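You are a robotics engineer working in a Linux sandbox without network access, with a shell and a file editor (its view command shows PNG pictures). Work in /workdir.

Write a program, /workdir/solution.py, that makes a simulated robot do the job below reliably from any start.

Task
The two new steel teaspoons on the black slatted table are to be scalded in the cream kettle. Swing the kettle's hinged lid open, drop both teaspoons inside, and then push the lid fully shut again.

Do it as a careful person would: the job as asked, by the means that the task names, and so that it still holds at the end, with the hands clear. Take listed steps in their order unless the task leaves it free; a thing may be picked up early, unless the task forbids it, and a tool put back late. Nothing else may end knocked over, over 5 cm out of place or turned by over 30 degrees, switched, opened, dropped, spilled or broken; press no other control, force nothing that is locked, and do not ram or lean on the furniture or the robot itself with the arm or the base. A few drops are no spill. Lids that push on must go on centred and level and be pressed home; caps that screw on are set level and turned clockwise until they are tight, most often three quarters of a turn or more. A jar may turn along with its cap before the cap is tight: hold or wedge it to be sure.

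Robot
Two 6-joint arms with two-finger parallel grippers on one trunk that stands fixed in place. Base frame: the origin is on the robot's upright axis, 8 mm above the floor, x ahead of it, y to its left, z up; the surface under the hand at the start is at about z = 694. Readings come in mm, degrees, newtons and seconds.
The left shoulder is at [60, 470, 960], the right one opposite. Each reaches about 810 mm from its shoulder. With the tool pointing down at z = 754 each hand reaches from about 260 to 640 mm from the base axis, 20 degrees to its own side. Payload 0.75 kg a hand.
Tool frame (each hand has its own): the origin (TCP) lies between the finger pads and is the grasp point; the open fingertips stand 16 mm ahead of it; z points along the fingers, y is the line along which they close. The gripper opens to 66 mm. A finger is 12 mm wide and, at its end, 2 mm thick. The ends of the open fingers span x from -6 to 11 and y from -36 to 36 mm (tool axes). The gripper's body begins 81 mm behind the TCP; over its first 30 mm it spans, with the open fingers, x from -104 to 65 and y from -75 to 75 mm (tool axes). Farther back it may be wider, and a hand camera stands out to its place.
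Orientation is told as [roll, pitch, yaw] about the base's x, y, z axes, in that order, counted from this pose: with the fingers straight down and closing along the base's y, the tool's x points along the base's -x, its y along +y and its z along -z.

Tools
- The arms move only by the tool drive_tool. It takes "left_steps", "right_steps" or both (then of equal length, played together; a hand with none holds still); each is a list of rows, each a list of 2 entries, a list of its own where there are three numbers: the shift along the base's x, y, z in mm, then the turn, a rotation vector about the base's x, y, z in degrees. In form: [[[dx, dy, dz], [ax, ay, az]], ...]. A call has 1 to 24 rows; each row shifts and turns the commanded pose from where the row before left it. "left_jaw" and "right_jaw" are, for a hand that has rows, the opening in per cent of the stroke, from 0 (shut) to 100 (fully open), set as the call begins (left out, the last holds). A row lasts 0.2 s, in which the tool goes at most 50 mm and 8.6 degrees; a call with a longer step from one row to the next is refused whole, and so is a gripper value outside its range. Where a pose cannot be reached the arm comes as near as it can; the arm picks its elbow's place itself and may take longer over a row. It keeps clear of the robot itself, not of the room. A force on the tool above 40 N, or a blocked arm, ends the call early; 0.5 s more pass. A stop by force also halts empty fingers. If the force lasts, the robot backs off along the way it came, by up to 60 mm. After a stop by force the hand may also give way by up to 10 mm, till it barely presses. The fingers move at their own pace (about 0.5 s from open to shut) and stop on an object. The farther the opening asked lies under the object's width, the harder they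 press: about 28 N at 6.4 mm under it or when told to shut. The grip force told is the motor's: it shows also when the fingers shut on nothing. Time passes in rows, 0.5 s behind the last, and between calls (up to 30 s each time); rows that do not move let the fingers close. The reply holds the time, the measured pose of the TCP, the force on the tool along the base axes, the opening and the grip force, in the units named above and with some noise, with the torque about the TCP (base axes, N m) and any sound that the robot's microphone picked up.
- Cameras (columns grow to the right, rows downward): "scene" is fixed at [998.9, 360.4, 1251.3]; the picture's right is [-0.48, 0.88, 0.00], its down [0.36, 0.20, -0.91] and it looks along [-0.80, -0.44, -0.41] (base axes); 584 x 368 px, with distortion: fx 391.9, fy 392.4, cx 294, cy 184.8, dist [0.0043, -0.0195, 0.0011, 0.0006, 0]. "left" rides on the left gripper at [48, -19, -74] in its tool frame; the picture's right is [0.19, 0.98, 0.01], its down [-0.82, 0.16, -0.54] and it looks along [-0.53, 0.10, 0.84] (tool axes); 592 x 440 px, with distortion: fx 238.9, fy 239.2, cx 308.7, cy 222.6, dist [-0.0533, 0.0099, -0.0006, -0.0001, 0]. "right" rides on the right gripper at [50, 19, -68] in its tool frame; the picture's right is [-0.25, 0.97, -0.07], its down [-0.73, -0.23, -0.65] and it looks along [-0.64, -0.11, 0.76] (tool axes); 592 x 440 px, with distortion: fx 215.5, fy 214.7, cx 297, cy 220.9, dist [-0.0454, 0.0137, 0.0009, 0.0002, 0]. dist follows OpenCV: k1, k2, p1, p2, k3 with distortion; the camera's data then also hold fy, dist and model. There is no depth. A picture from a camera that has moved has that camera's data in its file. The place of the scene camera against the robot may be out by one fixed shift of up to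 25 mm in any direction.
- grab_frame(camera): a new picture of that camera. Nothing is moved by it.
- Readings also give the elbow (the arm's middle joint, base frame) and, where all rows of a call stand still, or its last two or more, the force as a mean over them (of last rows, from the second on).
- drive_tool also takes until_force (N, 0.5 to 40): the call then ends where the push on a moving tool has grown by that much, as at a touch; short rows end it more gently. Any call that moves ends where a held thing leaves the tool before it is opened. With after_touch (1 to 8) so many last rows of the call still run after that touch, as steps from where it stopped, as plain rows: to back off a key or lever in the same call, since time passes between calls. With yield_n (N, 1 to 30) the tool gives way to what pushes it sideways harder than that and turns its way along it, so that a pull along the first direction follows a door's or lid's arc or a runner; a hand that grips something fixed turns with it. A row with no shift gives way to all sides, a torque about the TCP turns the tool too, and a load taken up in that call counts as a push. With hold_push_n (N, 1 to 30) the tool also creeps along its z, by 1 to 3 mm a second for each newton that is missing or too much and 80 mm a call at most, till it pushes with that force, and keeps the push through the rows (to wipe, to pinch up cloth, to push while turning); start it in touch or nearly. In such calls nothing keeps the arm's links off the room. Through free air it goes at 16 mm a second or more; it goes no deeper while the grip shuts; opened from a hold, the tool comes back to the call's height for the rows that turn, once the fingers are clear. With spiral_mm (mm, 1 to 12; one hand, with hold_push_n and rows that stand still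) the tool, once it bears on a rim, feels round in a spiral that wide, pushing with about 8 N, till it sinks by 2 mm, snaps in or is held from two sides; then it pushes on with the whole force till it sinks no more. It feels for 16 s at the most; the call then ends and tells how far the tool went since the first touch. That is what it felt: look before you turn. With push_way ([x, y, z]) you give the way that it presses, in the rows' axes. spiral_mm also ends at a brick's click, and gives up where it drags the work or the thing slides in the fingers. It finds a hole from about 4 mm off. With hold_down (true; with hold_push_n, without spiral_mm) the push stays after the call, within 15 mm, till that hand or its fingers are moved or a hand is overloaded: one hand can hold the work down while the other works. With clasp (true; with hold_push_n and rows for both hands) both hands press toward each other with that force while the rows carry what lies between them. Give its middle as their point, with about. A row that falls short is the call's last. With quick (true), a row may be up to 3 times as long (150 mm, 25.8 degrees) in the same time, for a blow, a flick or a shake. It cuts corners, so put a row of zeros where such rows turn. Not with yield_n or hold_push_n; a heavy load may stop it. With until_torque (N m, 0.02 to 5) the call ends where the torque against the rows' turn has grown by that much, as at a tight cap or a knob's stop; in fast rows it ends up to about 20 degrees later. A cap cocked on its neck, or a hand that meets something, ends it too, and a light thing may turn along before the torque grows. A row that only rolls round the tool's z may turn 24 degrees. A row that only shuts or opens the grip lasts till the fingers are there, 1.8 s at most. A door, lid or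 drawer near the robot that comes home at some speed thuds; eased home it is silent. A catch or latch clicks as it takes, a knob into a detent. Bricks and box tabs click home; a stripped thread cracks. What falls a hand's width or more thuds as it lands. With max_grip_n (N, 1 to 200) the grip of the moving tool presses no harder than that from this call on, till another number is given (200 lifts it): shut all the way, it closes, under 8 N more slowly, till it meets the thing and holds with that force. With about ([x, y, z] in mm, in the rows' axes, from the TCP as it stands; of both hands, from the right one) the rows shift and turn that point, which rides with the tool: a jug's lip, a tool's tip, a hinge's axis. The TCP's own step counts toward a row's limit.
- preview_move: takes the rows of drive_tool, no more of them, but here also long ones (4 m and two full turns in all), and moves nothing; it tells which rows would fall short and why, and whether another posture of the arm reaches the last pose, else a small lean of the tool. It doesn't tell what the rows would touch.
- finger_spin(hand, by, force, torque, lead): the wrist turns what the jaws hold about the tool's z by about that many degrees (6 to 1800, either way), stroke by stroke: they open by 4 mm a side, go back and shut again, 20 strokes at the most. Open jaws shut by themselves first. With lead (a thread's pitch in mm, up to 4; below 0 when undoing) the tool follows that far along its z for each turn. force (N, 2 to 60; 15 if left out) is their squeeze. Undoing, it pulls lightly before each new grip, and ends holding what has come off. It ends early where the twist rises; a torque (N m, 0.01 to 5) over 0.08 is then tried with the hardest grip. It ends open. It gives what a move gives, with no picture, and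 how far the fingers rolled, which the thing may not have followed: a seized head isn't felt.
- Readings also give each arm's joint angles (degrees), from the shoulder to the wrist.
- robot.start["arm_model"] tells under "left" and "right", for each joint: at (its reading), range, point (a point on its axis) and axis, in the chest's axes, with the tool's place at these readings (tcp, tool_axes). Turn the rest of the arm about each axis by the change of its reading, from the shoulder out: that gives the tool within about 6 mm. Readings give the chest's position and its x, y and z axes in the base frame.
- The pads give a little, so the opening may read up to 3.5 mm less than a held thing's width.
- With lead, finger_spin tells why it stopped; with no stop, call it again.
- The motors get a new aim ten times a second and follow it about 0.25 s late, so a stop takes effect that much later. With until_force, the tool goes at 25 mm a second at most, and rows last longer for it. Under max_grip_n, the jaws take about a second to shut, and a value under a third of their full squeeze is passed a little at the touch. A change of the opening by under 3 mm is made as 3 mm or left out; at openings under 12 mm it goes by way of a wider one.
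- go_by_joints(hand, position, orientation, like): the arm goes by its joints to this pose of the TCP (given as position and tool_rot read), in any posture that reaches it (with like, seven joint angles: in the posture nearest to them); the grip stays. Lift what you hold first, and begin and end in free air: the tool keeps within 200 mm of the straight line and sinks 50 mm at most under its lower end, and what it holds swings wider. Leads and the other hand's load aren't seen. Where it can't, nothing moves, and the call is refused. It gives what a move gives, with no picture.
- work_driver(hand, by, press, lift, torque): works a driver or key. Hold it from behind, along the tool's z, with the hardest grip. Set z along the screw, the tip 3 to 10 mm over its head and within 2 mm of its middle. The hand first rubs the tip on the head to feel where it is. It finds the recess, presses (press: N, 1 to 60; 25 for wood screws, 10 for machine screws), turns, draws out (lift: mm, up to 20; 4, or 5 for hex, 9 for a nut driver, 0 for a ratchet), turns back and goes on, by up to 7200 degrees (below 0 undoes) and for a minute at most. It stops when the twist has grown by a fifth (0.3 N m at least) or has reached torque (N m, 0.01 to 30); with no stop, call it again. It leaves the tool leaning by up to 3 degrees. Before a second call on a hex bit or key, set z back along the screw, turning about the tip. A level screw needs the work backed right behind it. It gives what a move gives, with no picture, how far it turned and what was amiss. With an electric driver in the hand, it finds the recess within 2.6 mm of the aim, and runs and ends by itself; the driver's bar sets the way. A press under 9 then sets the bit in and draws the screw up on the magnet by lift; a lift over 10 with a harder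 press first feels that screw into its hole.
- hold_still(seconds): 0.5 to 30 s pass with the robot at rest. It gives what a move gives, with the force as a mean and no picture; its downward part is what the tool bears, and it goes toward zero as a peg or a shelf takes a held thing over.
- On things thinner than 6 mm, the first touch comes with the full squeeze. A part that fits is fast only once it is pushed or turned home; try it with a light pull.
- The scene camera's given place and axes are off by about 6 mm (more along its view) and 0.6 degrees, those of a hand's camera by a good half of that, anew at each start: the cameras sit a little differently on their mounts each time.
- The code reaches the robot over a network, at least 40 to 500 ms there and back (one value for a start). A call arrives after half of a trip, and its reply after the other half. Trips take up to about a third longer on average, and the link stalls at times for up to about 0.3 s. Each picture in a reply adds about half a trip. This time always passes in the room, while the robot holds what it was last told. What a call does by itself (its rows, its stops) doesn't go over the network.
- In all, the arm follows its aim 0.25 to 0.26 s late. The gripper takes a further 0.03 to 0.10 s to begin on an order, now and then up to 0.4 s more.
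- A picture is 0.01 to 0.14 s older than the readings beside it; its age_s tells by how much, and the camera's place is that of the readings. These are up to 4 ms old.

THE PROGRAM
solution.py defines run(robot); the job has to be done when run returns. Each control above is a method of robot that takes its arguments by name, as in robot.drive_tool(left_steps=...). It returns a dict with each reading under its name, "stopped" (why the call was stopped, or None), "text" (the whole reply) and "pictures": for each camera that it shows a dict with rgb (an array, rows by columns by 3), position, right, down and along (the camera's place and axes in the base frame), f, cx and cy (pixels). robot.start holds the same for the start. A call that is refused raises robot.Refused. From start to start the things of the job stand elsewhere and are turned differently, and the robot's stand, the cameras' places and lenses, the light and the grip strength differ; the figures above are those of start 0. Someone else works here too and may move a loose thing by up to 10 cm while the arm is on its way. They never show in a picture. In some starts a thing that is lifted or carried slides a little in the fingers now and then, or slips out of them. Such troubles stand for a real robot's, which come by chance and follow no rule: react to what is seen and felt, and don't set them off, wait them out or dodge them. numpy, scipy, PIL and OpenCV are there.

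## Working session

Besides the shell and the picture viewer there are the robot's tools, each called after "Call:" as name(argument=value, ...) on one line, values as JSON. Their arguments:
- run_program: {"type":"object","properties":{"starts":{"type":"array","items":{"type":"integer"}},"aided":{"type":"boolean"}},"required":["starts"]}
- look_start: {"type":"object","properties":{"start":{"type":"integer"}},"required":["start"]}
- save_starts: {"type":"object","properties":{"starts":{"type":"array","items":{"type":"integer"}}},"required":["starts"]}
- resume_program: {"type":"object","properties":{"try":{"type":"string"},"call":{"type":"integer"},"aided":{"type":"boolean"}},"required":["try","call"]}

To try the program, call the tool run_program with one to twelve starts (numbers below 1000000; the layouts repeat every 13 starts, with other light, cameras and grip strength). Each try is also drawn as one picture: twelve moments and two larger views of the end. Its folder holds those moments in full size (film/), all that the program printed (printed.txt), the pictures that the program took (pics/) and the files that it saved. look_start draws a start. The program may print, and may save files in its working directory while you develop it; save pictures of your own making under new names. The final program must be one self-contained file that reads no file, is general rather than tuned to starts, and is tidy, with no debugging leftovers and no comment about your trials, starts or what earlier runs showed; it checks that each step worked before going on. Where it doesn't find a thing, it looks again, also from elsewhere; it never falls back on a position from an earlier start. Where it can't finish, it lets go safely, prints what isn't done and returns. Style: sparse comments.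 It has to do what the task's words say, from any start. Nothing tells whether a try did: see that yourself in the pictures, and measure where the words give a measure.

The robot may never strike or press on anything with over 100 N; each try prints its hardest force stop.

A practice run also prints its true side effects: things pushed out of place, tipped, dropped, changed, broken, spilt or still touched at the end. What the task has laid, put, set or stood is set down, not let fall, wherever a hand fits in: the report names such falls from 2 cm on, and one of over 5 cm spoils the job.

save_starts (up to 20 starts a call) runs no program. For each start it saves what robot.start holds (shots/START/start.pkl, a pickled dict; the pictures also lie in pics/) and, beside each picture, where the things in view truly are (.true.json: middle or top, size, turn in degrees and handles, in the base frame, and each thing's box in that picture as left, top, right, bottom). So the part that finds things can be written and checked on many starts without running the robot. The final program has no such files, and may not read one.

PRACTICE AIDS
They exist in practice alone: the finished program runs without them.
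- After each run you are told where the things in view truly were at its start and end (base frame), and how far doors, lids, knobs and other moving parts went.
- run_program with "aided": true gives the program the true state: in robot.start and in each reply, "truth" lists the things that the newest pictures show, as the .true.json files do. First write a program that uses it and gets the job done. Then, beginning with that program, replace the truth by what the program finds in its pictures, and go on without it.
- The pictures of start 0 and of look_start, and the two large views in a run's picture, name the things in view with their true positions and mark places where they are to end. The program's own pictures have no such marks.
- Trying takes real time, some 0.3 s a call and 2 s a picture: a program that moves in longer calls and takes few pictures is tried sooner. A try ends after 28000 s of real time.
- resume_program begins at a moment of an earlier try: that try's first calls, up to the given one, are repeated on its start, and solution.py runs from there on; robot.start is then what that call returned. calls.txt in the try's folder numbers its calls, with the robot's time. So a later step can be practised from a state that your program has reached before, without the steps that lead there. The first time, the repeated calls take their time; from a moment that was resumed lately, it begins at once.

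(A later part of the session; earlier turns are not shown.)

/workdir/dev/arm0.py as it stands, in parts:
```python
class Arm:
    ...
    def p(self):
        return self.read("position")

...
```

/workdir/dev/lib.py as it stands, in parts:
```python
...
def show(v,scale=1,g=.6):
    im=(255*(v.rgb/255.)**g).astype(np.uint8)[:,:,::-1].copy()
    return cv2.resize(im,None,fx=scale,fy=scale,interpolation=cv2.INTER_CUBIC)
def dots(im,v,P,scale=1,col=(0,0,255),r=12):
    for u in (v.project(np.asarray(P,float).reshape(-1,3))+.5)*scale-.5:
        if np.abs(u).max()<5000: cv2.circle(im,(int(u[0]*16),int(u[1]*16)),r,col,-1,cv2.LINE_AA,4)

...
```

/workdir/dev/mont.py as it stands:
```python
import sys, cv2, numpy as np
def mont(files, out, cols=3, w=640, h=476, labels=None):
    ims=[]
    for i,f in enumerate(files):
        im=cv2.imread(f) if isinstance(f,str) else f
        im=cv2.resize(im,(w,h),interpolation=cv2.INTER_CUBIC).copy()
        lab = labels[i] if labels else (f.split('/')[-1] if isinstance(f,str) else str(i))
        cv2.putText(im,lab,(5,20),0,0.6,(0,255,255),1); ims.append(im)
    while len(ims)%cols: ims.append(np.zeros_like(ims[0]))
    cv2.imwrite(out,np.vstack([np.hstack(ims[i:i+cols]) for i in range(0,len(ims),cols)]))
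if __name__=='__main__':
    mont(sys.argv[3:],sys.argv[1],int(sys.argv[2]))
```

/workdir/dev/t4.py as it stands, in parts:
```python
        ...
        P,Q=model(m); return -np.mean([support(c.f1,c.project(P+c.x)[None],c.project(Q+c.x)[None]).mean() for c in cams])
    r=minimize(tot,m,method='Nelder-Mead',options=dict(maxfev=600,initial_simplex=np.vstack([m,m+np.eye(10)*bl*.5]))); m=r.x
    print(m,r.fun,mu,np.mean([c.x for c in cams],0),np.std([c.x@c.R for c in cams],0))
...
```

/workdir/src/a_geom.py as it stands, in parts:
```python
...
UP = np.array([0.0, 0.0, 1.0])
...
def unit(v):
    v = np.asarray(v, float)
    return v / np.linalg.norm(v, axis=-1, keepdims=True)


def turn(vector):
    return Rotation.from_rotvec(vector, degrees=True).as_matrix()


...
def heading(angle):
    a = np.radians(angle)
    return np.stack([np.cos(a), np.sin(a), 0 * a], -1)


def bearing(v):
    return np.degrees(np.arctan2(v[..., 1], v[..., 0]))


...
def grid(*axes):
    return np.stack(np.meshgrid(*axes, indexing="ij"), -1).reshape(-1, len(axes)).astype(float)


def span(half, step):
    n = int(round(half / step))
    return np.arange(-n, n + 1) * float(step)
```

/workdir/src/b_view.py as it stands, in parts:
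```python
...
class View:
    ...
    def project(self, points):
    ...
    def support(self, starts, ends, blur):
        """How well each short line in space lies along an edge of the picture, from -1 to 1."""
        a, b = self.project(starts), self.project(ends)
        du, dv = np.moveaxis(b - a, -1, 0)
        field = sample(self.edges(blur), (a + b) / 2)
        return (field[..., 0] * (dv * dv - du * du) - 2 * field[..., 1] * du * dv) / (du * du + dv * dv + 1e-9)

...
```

View /workdir/dev/m1.png

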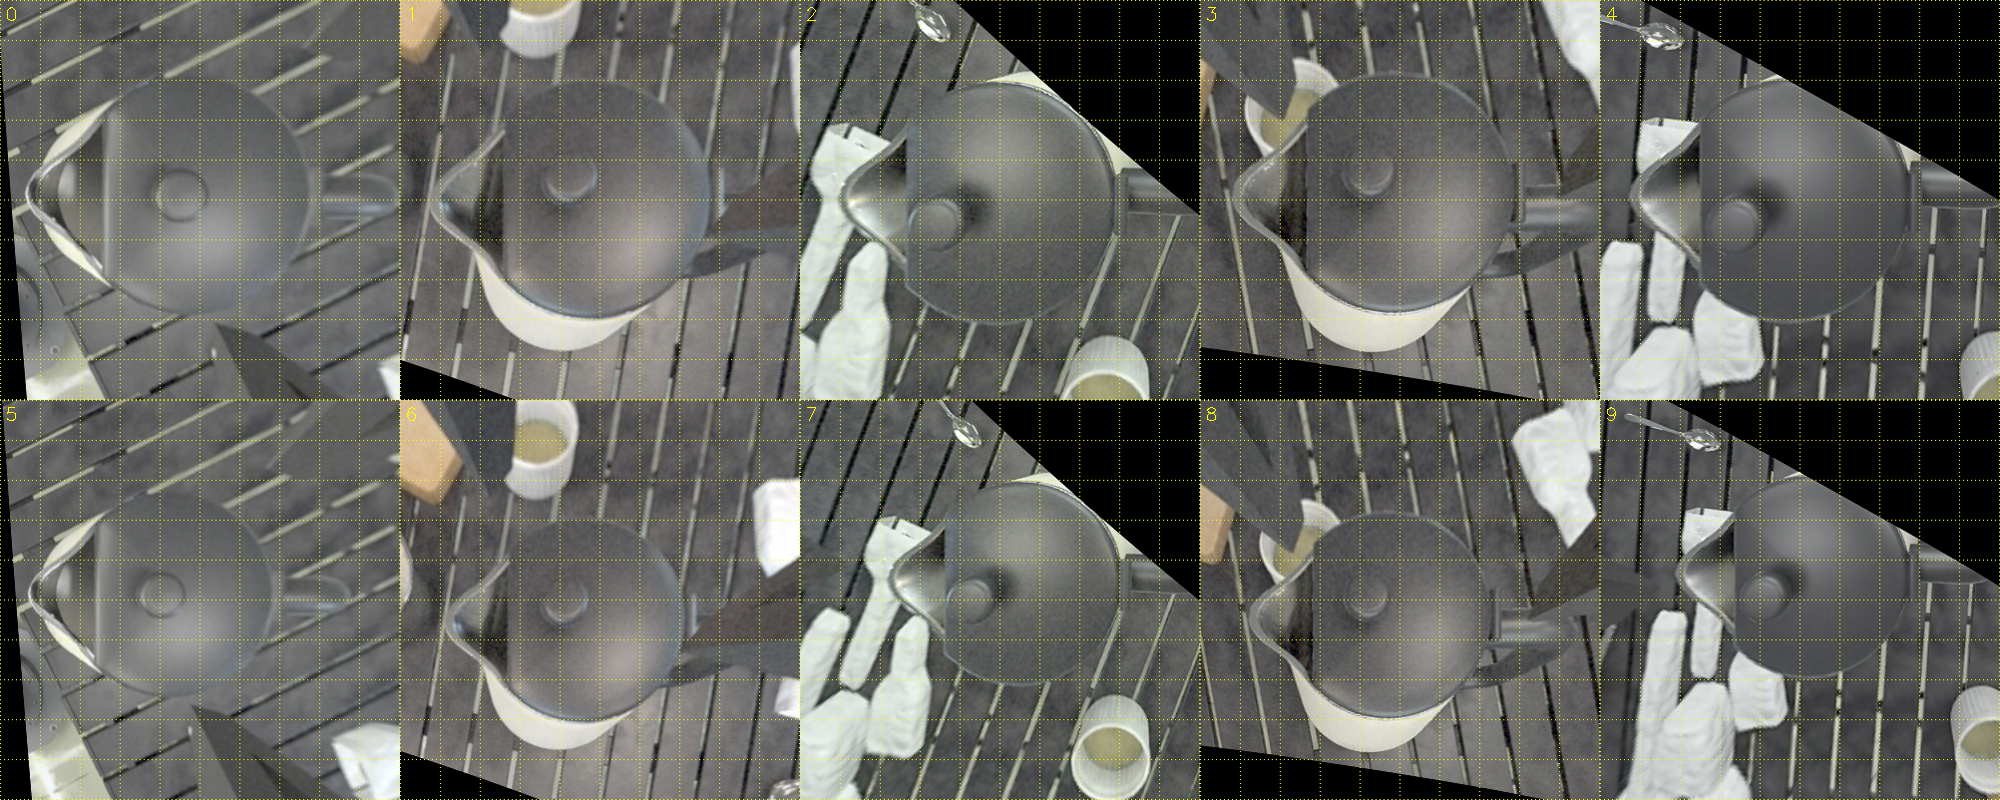

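```bash
cd /workdir/dev; cat >> lib.py <<'E'
def loadviews(n='views5.pkl'):
    V=[]
    for d in pickle.load(open(n,'rb')):
        v=View.__new__(View); v.__dict__=d; V.append(v)
    return V
E
cat > t9.py <<'E'
from lib import *
from scipy.optimize import minimize
V=[v for v in loadviews() if v.k is not None and (v.cam=='scene' or (v.cam=='right' and v.p[2]>290) or (v.cam=='left' and 300<v.p[2]<345))]
def arc(r,z,a): return heading(a)*np.reshape(r,(-1,1))+z*UP
def parts(name,m,cam):
    D=np.hypot(*cam[:2]); az=bearing(cam)
    if name=='lid': return [arc(m[1],m[2],np.linspace(-138,138,50))+[m[0],0,0]]
    if name=='cut': return [np.linspace([m[0],-33,m[1]],[m[0],33,m[1]],14)]
    if name=='knob': return [arc(m[1],m[2],np.linspace(0,360,25))+[m[0],0,0]]
    if name in('spout','inner'):
        a=np.linspace(-38,38,25); g=np.exp(-(a/m[2])**2); return [arc(m[0]+m[1]*g,m[3],180+a)+(m[4]*g)[:,None]*UP]
    if name=='body':
        r0,z0,r1,z1=m; rH=r0+(r1-r0)*(cam[2]-z0)/(z1-z0); d=np.degrees(np.arccos(min(rH/D,.999)))
        a=arc(r0,z0,az+np.linspace(-d,d,20)); b=arc(r1,z1,az+np.linspace(-d,d,16))
        return [a,b,np.linspace(a[0],b[0],15),np.linspace(a[-1],b[-1],15)]
    if name=='hinge': return [np.linspace([m[0],-13,m[1]],[m[0],13,m[1]],6)]
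    if name in('arm','grip'):
        A,B=(np.array([66,0,m[0]]),np.array([102,0,m[1]])) if name=='arm' else (np.array([m[0],0,150]),np.array([m[1],0,75]))
        n=unit(np.cross(B-A,cam-A))*m[2]; return [np.linspace(A+n,B+n,8),np.linspace(A-n,B-n,8)]
M=dict(lid=[-1,57.5,199],cut=[-46,200],knob=[-16.5,10.5,222],spout=[57,25,18,196,0],inner=[53,25,18,196,0],body=[76,22,57,192],hinge=[61,199],arm=[178,178,10],grip=[124,119,10])
def sc(v,k,names,M,blur):
    Rk=turn(k[2]*UP); o=np.array([k[0],k[1],0]); cam=(v.p-o)@Rk
    L=[l@Rk.T+o for n in names for l in parts(n,M[n],cam)]
    return v.support(np.vstack([l[:-1] for l in L])[None],np.vstack([l[1:] for l in L])[None],blur).mean()
for v in V:
    v.f=v.k.copy()
    if v.cam=='scene':
        G=v.k+grid(span(24,3),span(24,3),[0]); v.f=G[np.argmax([sc(v,k,['body','lid'],M,1.5) for k in G])]
for blur in (2,1.2,.6,.6):
    for v in V:
        v.fields.clear()
        r=minimize(lambda k:-sc(v,k,M,M,blur),v.f,method='Nelder-Mead',options=dict(initial_simplex=np.vstack([v.f,v.f+np.eye(3)*blur]),xatol=.05,fatol=1e-3)); v.f=r.x; v.s=-r.fun
    for n in M:
        m=np.array(M[n],float); W=[v for v in V if v.cam=='right' or n in('body','arm','grip','knob')]
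        r=minimize(lambda m:-np.mean([sc(v,v.f,[n],{n:m},blur) for v in W]),m,method='Nelder-Mead',options=dict(initial_simplex=np.vstack([m,m+np.eye(len(m))*blur]),xatol=.05,fatol=1e-3)); M[n]=r.x
        if blur<1: print(n,r.x,round(-r.fun,2),end='; ')
    print()
for c in('scene','right','left'):
    E=np.array([v.f-v.k for v in V if v.cam==c]); E2=np.array([(v.f-v.k)@turn(v.k[2]*UP) for v in V if v.cam==c]); print(c,E.mean(0),E2.mean(0),E.std(0),np.sort([v.s for v in V if v.cam==c]))
ims=[]
for v in [V[i] for i in (0,1,4,5,8,11,15,19)]:
    im=show(v,3); k=v.f; Rk=turn(k[2]*UP); o=np.array([k[0],k[1],0])
    P=np.vstack([l for n in M for l in parts(n,M[n],(v.p-o)@Rk)])@Rk.T+o; dots(im,v,P,3)
    u=v.project(P)*3; c=(u.min(0)+u.max(0))/2; w=int(np.ptp(u,axis=0).max()*1.1); ims.append(cv2.getRectSubPix(im,(w,w),tuple(c)))
mont(ims,'m1.png',4,450,450)
E
time python3 t9.py
```

```text
lid [ -1.5   58.34 199.84] 0.34; cut [-44.45 200.31] 0.35; knob [-14.14  10.29 224.09] 0.27; spout [ 57.47  26.35  14.61 198.98  -5.37] 0.33; inner [ 57.03  19.75  16.64 198.46   0.16] 0.37; body [ 78.79  17.16  58.42 197.  ] 0.35; hinge [ 57.98 198.11] 0.46; arm [179.14 178.94   9.13] 0.26; grip [120.7  124.48   9.97] 0.23; 
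lid [ -1.42  58.36 199.79] 0.34; cut [-44.3  200.45] 0.34; knob [-14.06  10.26 224.07] 0.27; spout [ 57.31  26.36  14.62 199.23  -5.41] 0.33; inner [ 56.88  19.7   16.66 198.74   0.1 ] 0.38; body [ 78.84  17.28  58.52 197.08] 0.36; hinge [ 58.14 198.05] 0.46; arm [178.66 178.8    9.16] 0.26; grip [120.64 124.54  10.02] 0.23; 
scene [ 2.15 -1.59  1.47] [-2.86 -1.14  1.47] [9.49 6.6  4.49] [0.25 0.26 0.28 0.3  0.3  0.3  0.31 0.32 0.34 0.34 0.36 0.37]
right [-0.79  0.46  1.01] [-3.11 -1.01  1.01] [2.33 3.82 1.43] [0.18 0.23 0.23 0.23 0.24 0.27 0.29 0.29 0.31 0.31 0.31 0.31 0.31 0.31 0.32 0.32 0.33 0.33 0.33 0.33 0.34 0.34 0.34 0.34 0.34 0.34 0.34 0.35 0.35 0.36 0.36 0.37 0.38 0.39 0.39 0.43]
left [-1.77  6.65 -0.38] [-1.72  0.27 -0.38] [3.08 4.4  3.98] [0.26 0.28 0.28 0.28 0.29 0.29 0.29 0.29 0.31 0.32 0.38 0.49]
real	0m20.427s
user	0m20.098s
sys	0m0.423s
```

View /workdir/dev/m1.png

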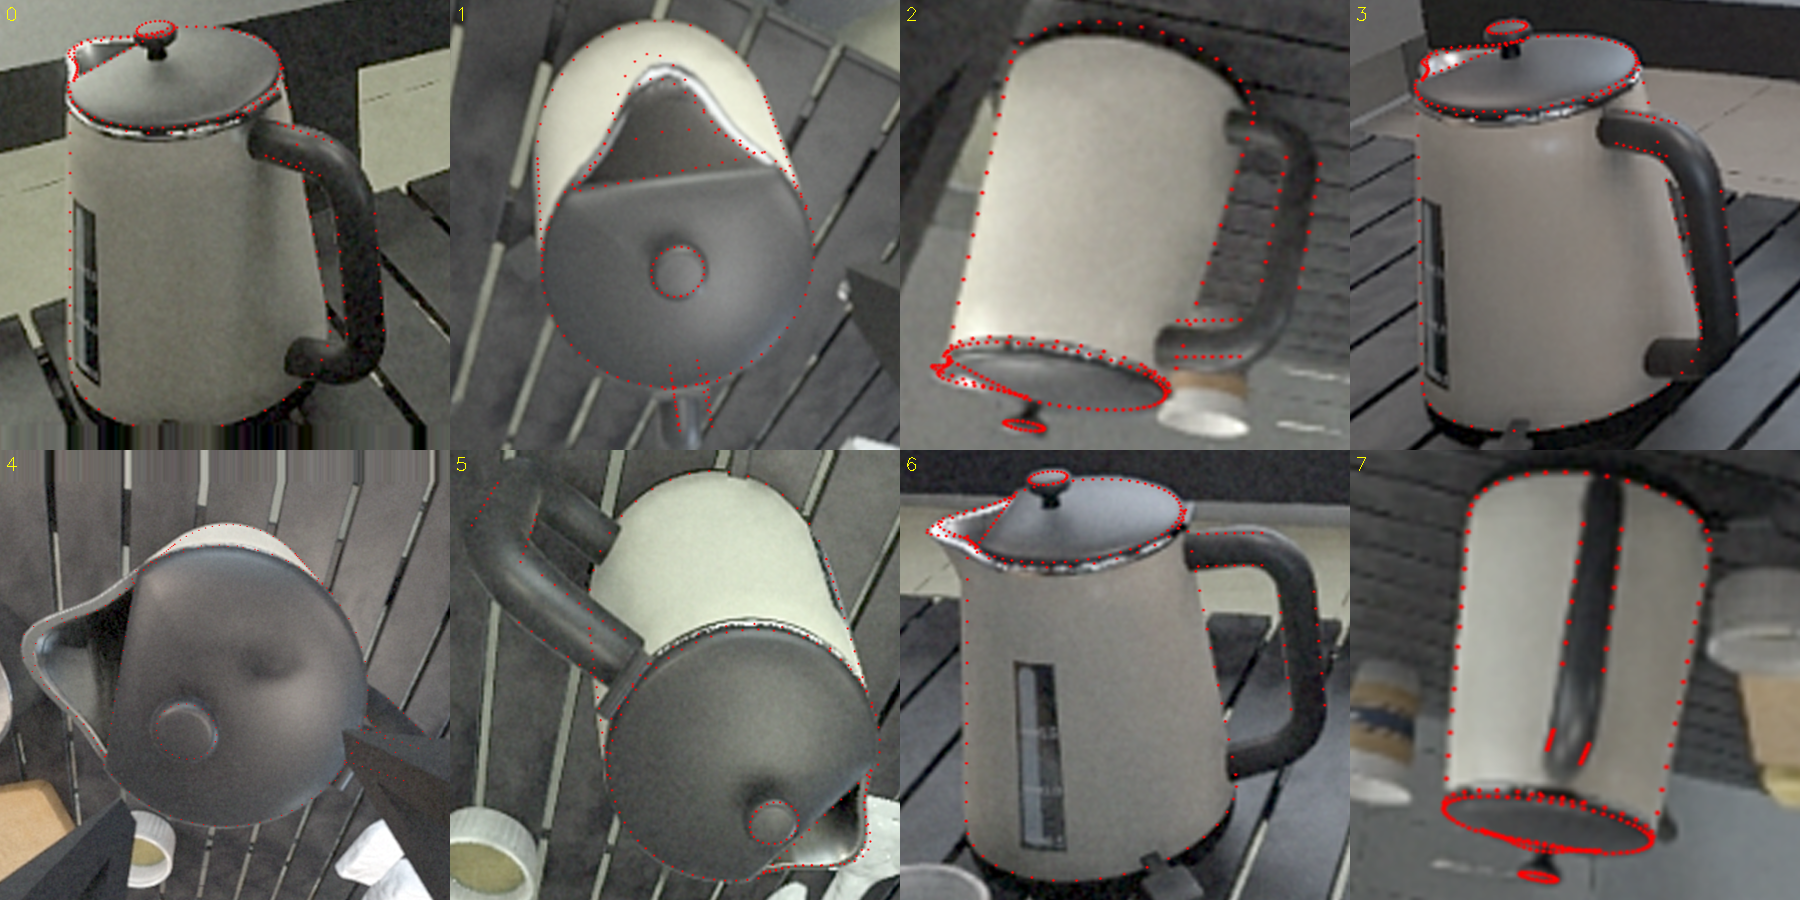

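```bash
cd /workdir && ls -R src dev | head -80 && cat src/a_geom.py src/b_view.py
```

```text
dev:
arm0.py
base.py
lib.py
m1.png
m2.png
mont.py
ov.py
ov_left_0.png
ov_left_12.png
ov_left_18.png
ov_left_6.png
ov_right_0.png
ov_right_12.png
ov_right_18.png
ov_right_6.png
ov_scene_0.png
ov_scene_12.png
ov_scene_18.png
ov_scene_6.png
rec.py
slat0.py
t1.py
t2.py
t3.py
t4.py
t5.py
t6.py
t7.py
t8.py
t9.py
v1.py
views5.pkl
vis0.py

src:
a_geom.py
b_view.py
"""Open the kettle's lid, drop both teaspoons inside and push the lid shut.

Lengths are mm, angles degrees. Things are placed by x and y of the base frame
and by their height above the table top.
"""
import cv2
import numpy as np
from scipy.optimize import least_squares
from scipy.spatial.transform import Rotation

UP = np.array([0.0, 0.0, 1.0])
STILL = [[0.0, 0.0, 0.0], [0.0, 0.0, 0.0]]


class Trouble(Exception):
    pass


# Geometry

def unit(v):
    v = np.asarray(v, float)
    return v / np.linalg.norm(v, axis=-1, keepdims=True)


def turn(vector):
    return Rotation.from_rotvec(vector, degrees=True).as_matrix()


def turn_of(matrix):
    return Rotation.from_matrix(matrix).as_rotvec(degrees=True)


def heading(angle):
    a = np.radians(angle)
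    return np.stack([np.cos(a), np.sin(a), 0 * a], -1)


def bearing(v):
    return np.degrees(np.arctan2(v[..., 1], v[..., 0]))


def wrap(angle):
    return (angle + 180) % 360 - 180


def pointing(yaw, lean=0.0, side=0.0):
    """Tool axes with the camera facing yaw and the fingers leaning that way from straight down."""
    return turn(yaw * UP) @ turn([side, 0, 0]) @ turn([0, 180 - lean, 0])


def grid(*axes):
    return np.stack(np.meshgrid(*axes, indexing="ij"), -1).reshape(-1, len(axes)).astype(float)


def span(half, step):
    n = int(round(half / step))
    return np.arange(-n, n + 1) * float(step)


def climb(score, x, step, halvings=4):
    """Maximise a score that takes a batch of parameter rows."""
    moves = grid(*[[0, -1, 1]] * len(x)) * step
    for _ in range(40):
        scores = score(x + moves)
        best = scores.argmax()
        x = x + moves[best]
        if best == 0:
            moves, halvings = moves / 2, halvings - 1
            if not halvings:
                break
    return x, float(scores[best])


def in_batches(score, rows):
    return np.concatenate([score(rows[i:i + 2000]) for i in range(0, len(rows), 2000)])


# Cameras

SLAT_PITCH, SLAT_GAP = 57.0, 7.0
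# Outline of a finger as its hand's camera sees it: tool axes, y from the inner face.
FINGER = np.array([[13.3, 12.9, -9.6], [8.4, 1.2, 15.9], [8.4, 0.2, 15.9], [-1.4, 0.0, 15.3], [-19.9, 5.2, -34.6]])


def sample(image, uv):
    return cv2.remap(image, uv.astype(np.float32), None, cv2.INTER_LINEAR)


def blurred(image, sigma):
    return cv2.GaussianBlur(image, (0, 0), sigma)


class View:
    def __init__(self, picture):
        self.rgb = np.asarray(picture["rgb"], np.float32)
        self.log = np.log(self.rgb.mean(2) + 15)
        self.p = np.array(picture["position"], float)
        axes = np.column_stack([picture["right"], picture["down"], picture["along"]])
        self.R = Rotation.from_matrix(axes).as_matrix()
        self.K = np.array([[picture["f"], 0, picture["cx"]],
                           [0, picture.get("fy", picture["f"]), picture["cy"]], [0, 0, 1.0]])
        self.dist = np.array(picture.get("dist", np.zeros(5)), float)
        self.clear = np.zeros(self.log.shape, np.float32)
        self.clear[2:-2, 2:-2] = 1
        self.fields = {}
        rows, cols = self.log.shape
        corners = self.rays([[0, 0], [cols, 0], [0, rows], [cols, rows]]) @ self.R
        self.widest = np.max(1 / corners[:, 2] ** 2 - 1)

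    def project(self, points):
        q = (points - self.p) @ self.R
        depth = np.maximum(q[..., 2], 1.0)
        x, y = q[..., 0] / depth, q[..., 1] / depth
        k1, k2, p1, p2, k3 = self.dist
        r2 = x * x + y * y
        inside = np.minimum(r2, min(self.widest, 4.5))
        gain = 1 + inside * (k1 + inside * (k2 + inside * k3))
        fade = inside / (r2 + 1e-12)
        u = x * gain + fade * (2 * p1 * x * y + p2 * (r2 + 2 * x * x))
        v = y * gain + fade * (2 * p2 * x * y + p1 * (r2 + 2 * y * y))
        return np.stack([self.K[0, 0] * u + self.K[0, 2], self.K[1, 1] * v + self.K[1, 2]], -1)

    def rays(self, uv):
        uv = np.asarray(uv, float).reshape(-1, 1, 2)
        flat = cv2.undistortPointsIter(uv, self.K, self.dist, None, None, (3, 30, 1e-6)).reshape(-1, 2)
        return unit(np.column_stack([flat, np.ones(len(flat))]) @ self.R.T)

    def edges(self, blur):
        """Edge directions as doubled angles, with faint and strong edges weighted alike."""
        if blur not in self.fields:
            smooth = blurred(self.log, 0.8)
            gx, gy = cv2.Scharr(smooth, -1, 1, 0) / 32, cv2.Scharr(smooth, -1, 0, 1) / 32
            energy = gx * gx + gy * gy
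            peak = cv2.dilate(energy, cv2.getStructuringElement(cv2.MORPH_ELLIPSE, (5, 5)))
            weight = self.clear / (peak + 4 * np.median(energy) + 2e-5)
            self.fields[blur] = blurred(np.dstack([gx * gx - gy * gy, 2 * gx * gy]) * weight[..., None], blur)
        return self.fields[blur]

    def support(self, starts, ends, blur):
        """How well each short line in space lies along an edge of the picture, from -1 to 1."""
        a, b = self.project(starts), self.project(ends)
        du, dv = np.moveaxis(b - a, -1, 0)
        field = sample(self.edges(blur), (a + b) / 2)
        return (field[..., 0] * (dv * dv - du * du) - 2 * field[..., 1] * du * dv) / (du * du + dv * dv + 1e-9)

    def finger_shift(self, p, R, opening):
        """How far the fingers appear from where they are, in tool axes: the camera mount's error."""
        lines = [np.linspace(FINGER[i], FINGER[i + 1], n)[1:-1] + [0, opening / 2, 0]
                 for i, n in ((0, 23), (2, 13), (3, 33))]
        lines += [line * [1, -1, 1] for line in lines]
        starts, ends = np.vstack([line[:-1] for line in lines]), np.vstack([line[1:] for line in lines])

        def score(shifts, blur=0.6):
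            return self.support(p + (starts + shifts[:, None]) @ R.T, p + (ends + shifts[:, None]) @ R.T, blur).mean(1)

        shifts = grid(span(12, 1.5), span(12, 1.5), span(17.5, 2.5)) @ self.R.T @ R
        rough = in_batches(lambda rows: score(rows, 2.5), shifts)
        return max((climb(score, shifts[i], 0.5) for i in np.argsort(-rough)[:8]), key=lambda fit: fit[1])

    def hide_fingers(self, p, R, opening):
        rows, cols = self.log.shape
        outline = np.vstack([[24, 45, -34], FINGER + [1, -1, 1], [-28, 6, -58]]) + [0, opening / 2, 0]
        for side in (1, -1):
            uv = self.project(p + outline * [1, side, 1] @ R.T)
            far = cols / 2 + side * cols
            uv = np.vstack([uv, [uv[-1, 0], 2 * rows], [far, 2 * rows], [far, uv[0, 1]]])
            cv2.fillPoly(self.clear, [np.round(uv).astype(np.int32)], 0)
        self.fields.clear()

    def on_table(self, points):
        """Whether table points are in the picture and not behind the fingers."""
        return sample(self.clear, self.project(points)) > 0.99

    def slat_edges(self):
        """End rays and pixel lengths of the straight edges along the slats, and their common direction."""
        image = np.clip((self.log - np.log(15)) * 105, 0, 255).astype(np.uint8)
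        found = cv2.createLineSegmentDetector(cv2.LSD_REFINE_STD, 0.8, 0.6, 1.5).detect(image)[0]
        if found is None:
            return None
        found = found.reshape(-1, 2, 2)
        a, b = self.rays(found[:, 0]), self.rays(found[:, 1])
        length = np.linalg.norm(found[:, 0] - found[:, 1], axis=1)
        keep = (length > 9) & (np.maximum(a[:, 2], b[:, 2]) < -0.12) & (sample(self.clear, found.mean(1)[None])[0] > 0.5)
        a, b, length = a[keep], b[keep], length[keep]

        def misfit(directions):
            normals = unit(np.cross(a + b, directions[:, None]))
            return (normals * a).sum(2) / np.linalg.norm(a - b, axis=1) * length

        def votes(angles):
            off = misfit(heading(angles[:, 0]) + np.radians(angles[:, 1:]) * UP) / (0.3 + 0.006 * length)
            return (np.minimum(length, 80) * np.exp(-off ** 2)).sum(1)

        angles = grid(span(25, 0.5), span(10, 0.5))
        (yaw, rise), _ = climb(votes, angles[in_batches(votes, angles).argmax()], 0.25, 3)
        along = unit(heading(yaw) + np.radians(rise) * UP)
        keep = np.abs(misfit(along[None])[0]) < 0.6 + 0.004 * length
        return (a[keep], b[keep], length[keep], along) if keep.sum() >= 12 else None

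    def fit_slats(self, height, doubt):
        """The table's axes, the camera's height and the place of a gap, from the evenly spaced slats."""
        found = self.slat_edges()
        if found is None:
            return None
        a, b, length, along = found
        across = unit(np.cross(UP, along))
        axes = np.column_stack([along, across, np.cross(along, across)])
        fan = np.arctan2((a + b) @ axes[:, 1], -(a + b) @ axes[:, 2])
        weight = length * (np.abs(fan) < 1.2)
        tries = grid(span(9, 0.25), height + span(doubt, 0.5))
        offsets = tries[:, 1:] * np.tan(fan - np.radians(tries[:, :1]))
        rhythm = (weight * np.exp(2j * np.pi * offsets / SLAT_PITCH)).sum(1) / (weight.sum() + 1e-9)
        best = (np.abs(rhythm) - 0.02 * ((tries[:, 1] - height) / doubt) ** 2 - 0.0003 * tries[:, 0] ** 2).argmax()
        if abs(rhythm[best]) < 0.5:
            return None
        axes = axes @ turn([tries[best, 0], 0, 0])
        rays, weight = np.vstack([a, b]) @ axes, np.sqrt(np.tile(np.minimum(weight, 80), 2) / 20)

        def residuals(v):
            r = rays @ turn(v[:3])
            off = (v[3] * r[:, 1] / -r[:, 2] - v[4] + SLAT_PITCH / 2) % SLAT_PITCH - SLAT_PITCH / 2
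            pixel = v[3] * np.hypot(r[:, 1], r[:, 2]) / r[:, 2] ** 2 / self.K[0, 0]
            error = (np.abs(off) - np.hypot(SLAT_GAP / 2, v[5] * pixel)) / np.hypot(0.6 * pixel, 0.4)
            return np.r_[weight * np.sign(error) * np.sqrt(np.log1p(error ** 2)), 3 * (v[5] - 1)]

        phase = np.angle(rhythm[best]) / (2 * np.pi) * SLAT_PITCH
        v = least_squares(residuals, [0, 0, 0, tries[best, 1], phase, 1], x_scale=[0.2, 0.2, 0.2, 1, 1, 0.3], max_nfev=40).x
        return axes @ turn(v[:3]), v[3], v[4]

    def level(self, pivot, table_z, doubt, slat_yaw=None):
        """Refer this camera to the table top, turning it about pivot. Returns whether the slats were seen."""
        fit = self.fit_slats(self.p[2] - table_z, doubt)
        if fit is None:
            return False
        axes, height, self.gap_at = fit
        self.slat_yaw = bearing(axes[:, 0]) if slat_yaw is None else slat_yaw
        self.correct(pivot, turn(self.slat_yaw * UP) @ axes.T, 0.0)
        self.table_z, self.p[2] = self.p[2] - height, height
        return True

    def correct(self, pivot, skew, table_z):
        self.skew, self.table_z = skew, table_z
        self.p, self.R = pivot + skew @ (self.p - pivot) - table_z * UP, skew @ self.R

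    def from_gap(self, points):
        """Signed distance of points from the middle of the nearest gap between slats."""
        across = (points - self.p) @ heading(self.slat_yaw + 90) - self.gap_at
        return (across + SLAT_PITCH / 2) % SLAT_PITCH - SLAT_PITCH / 2
```

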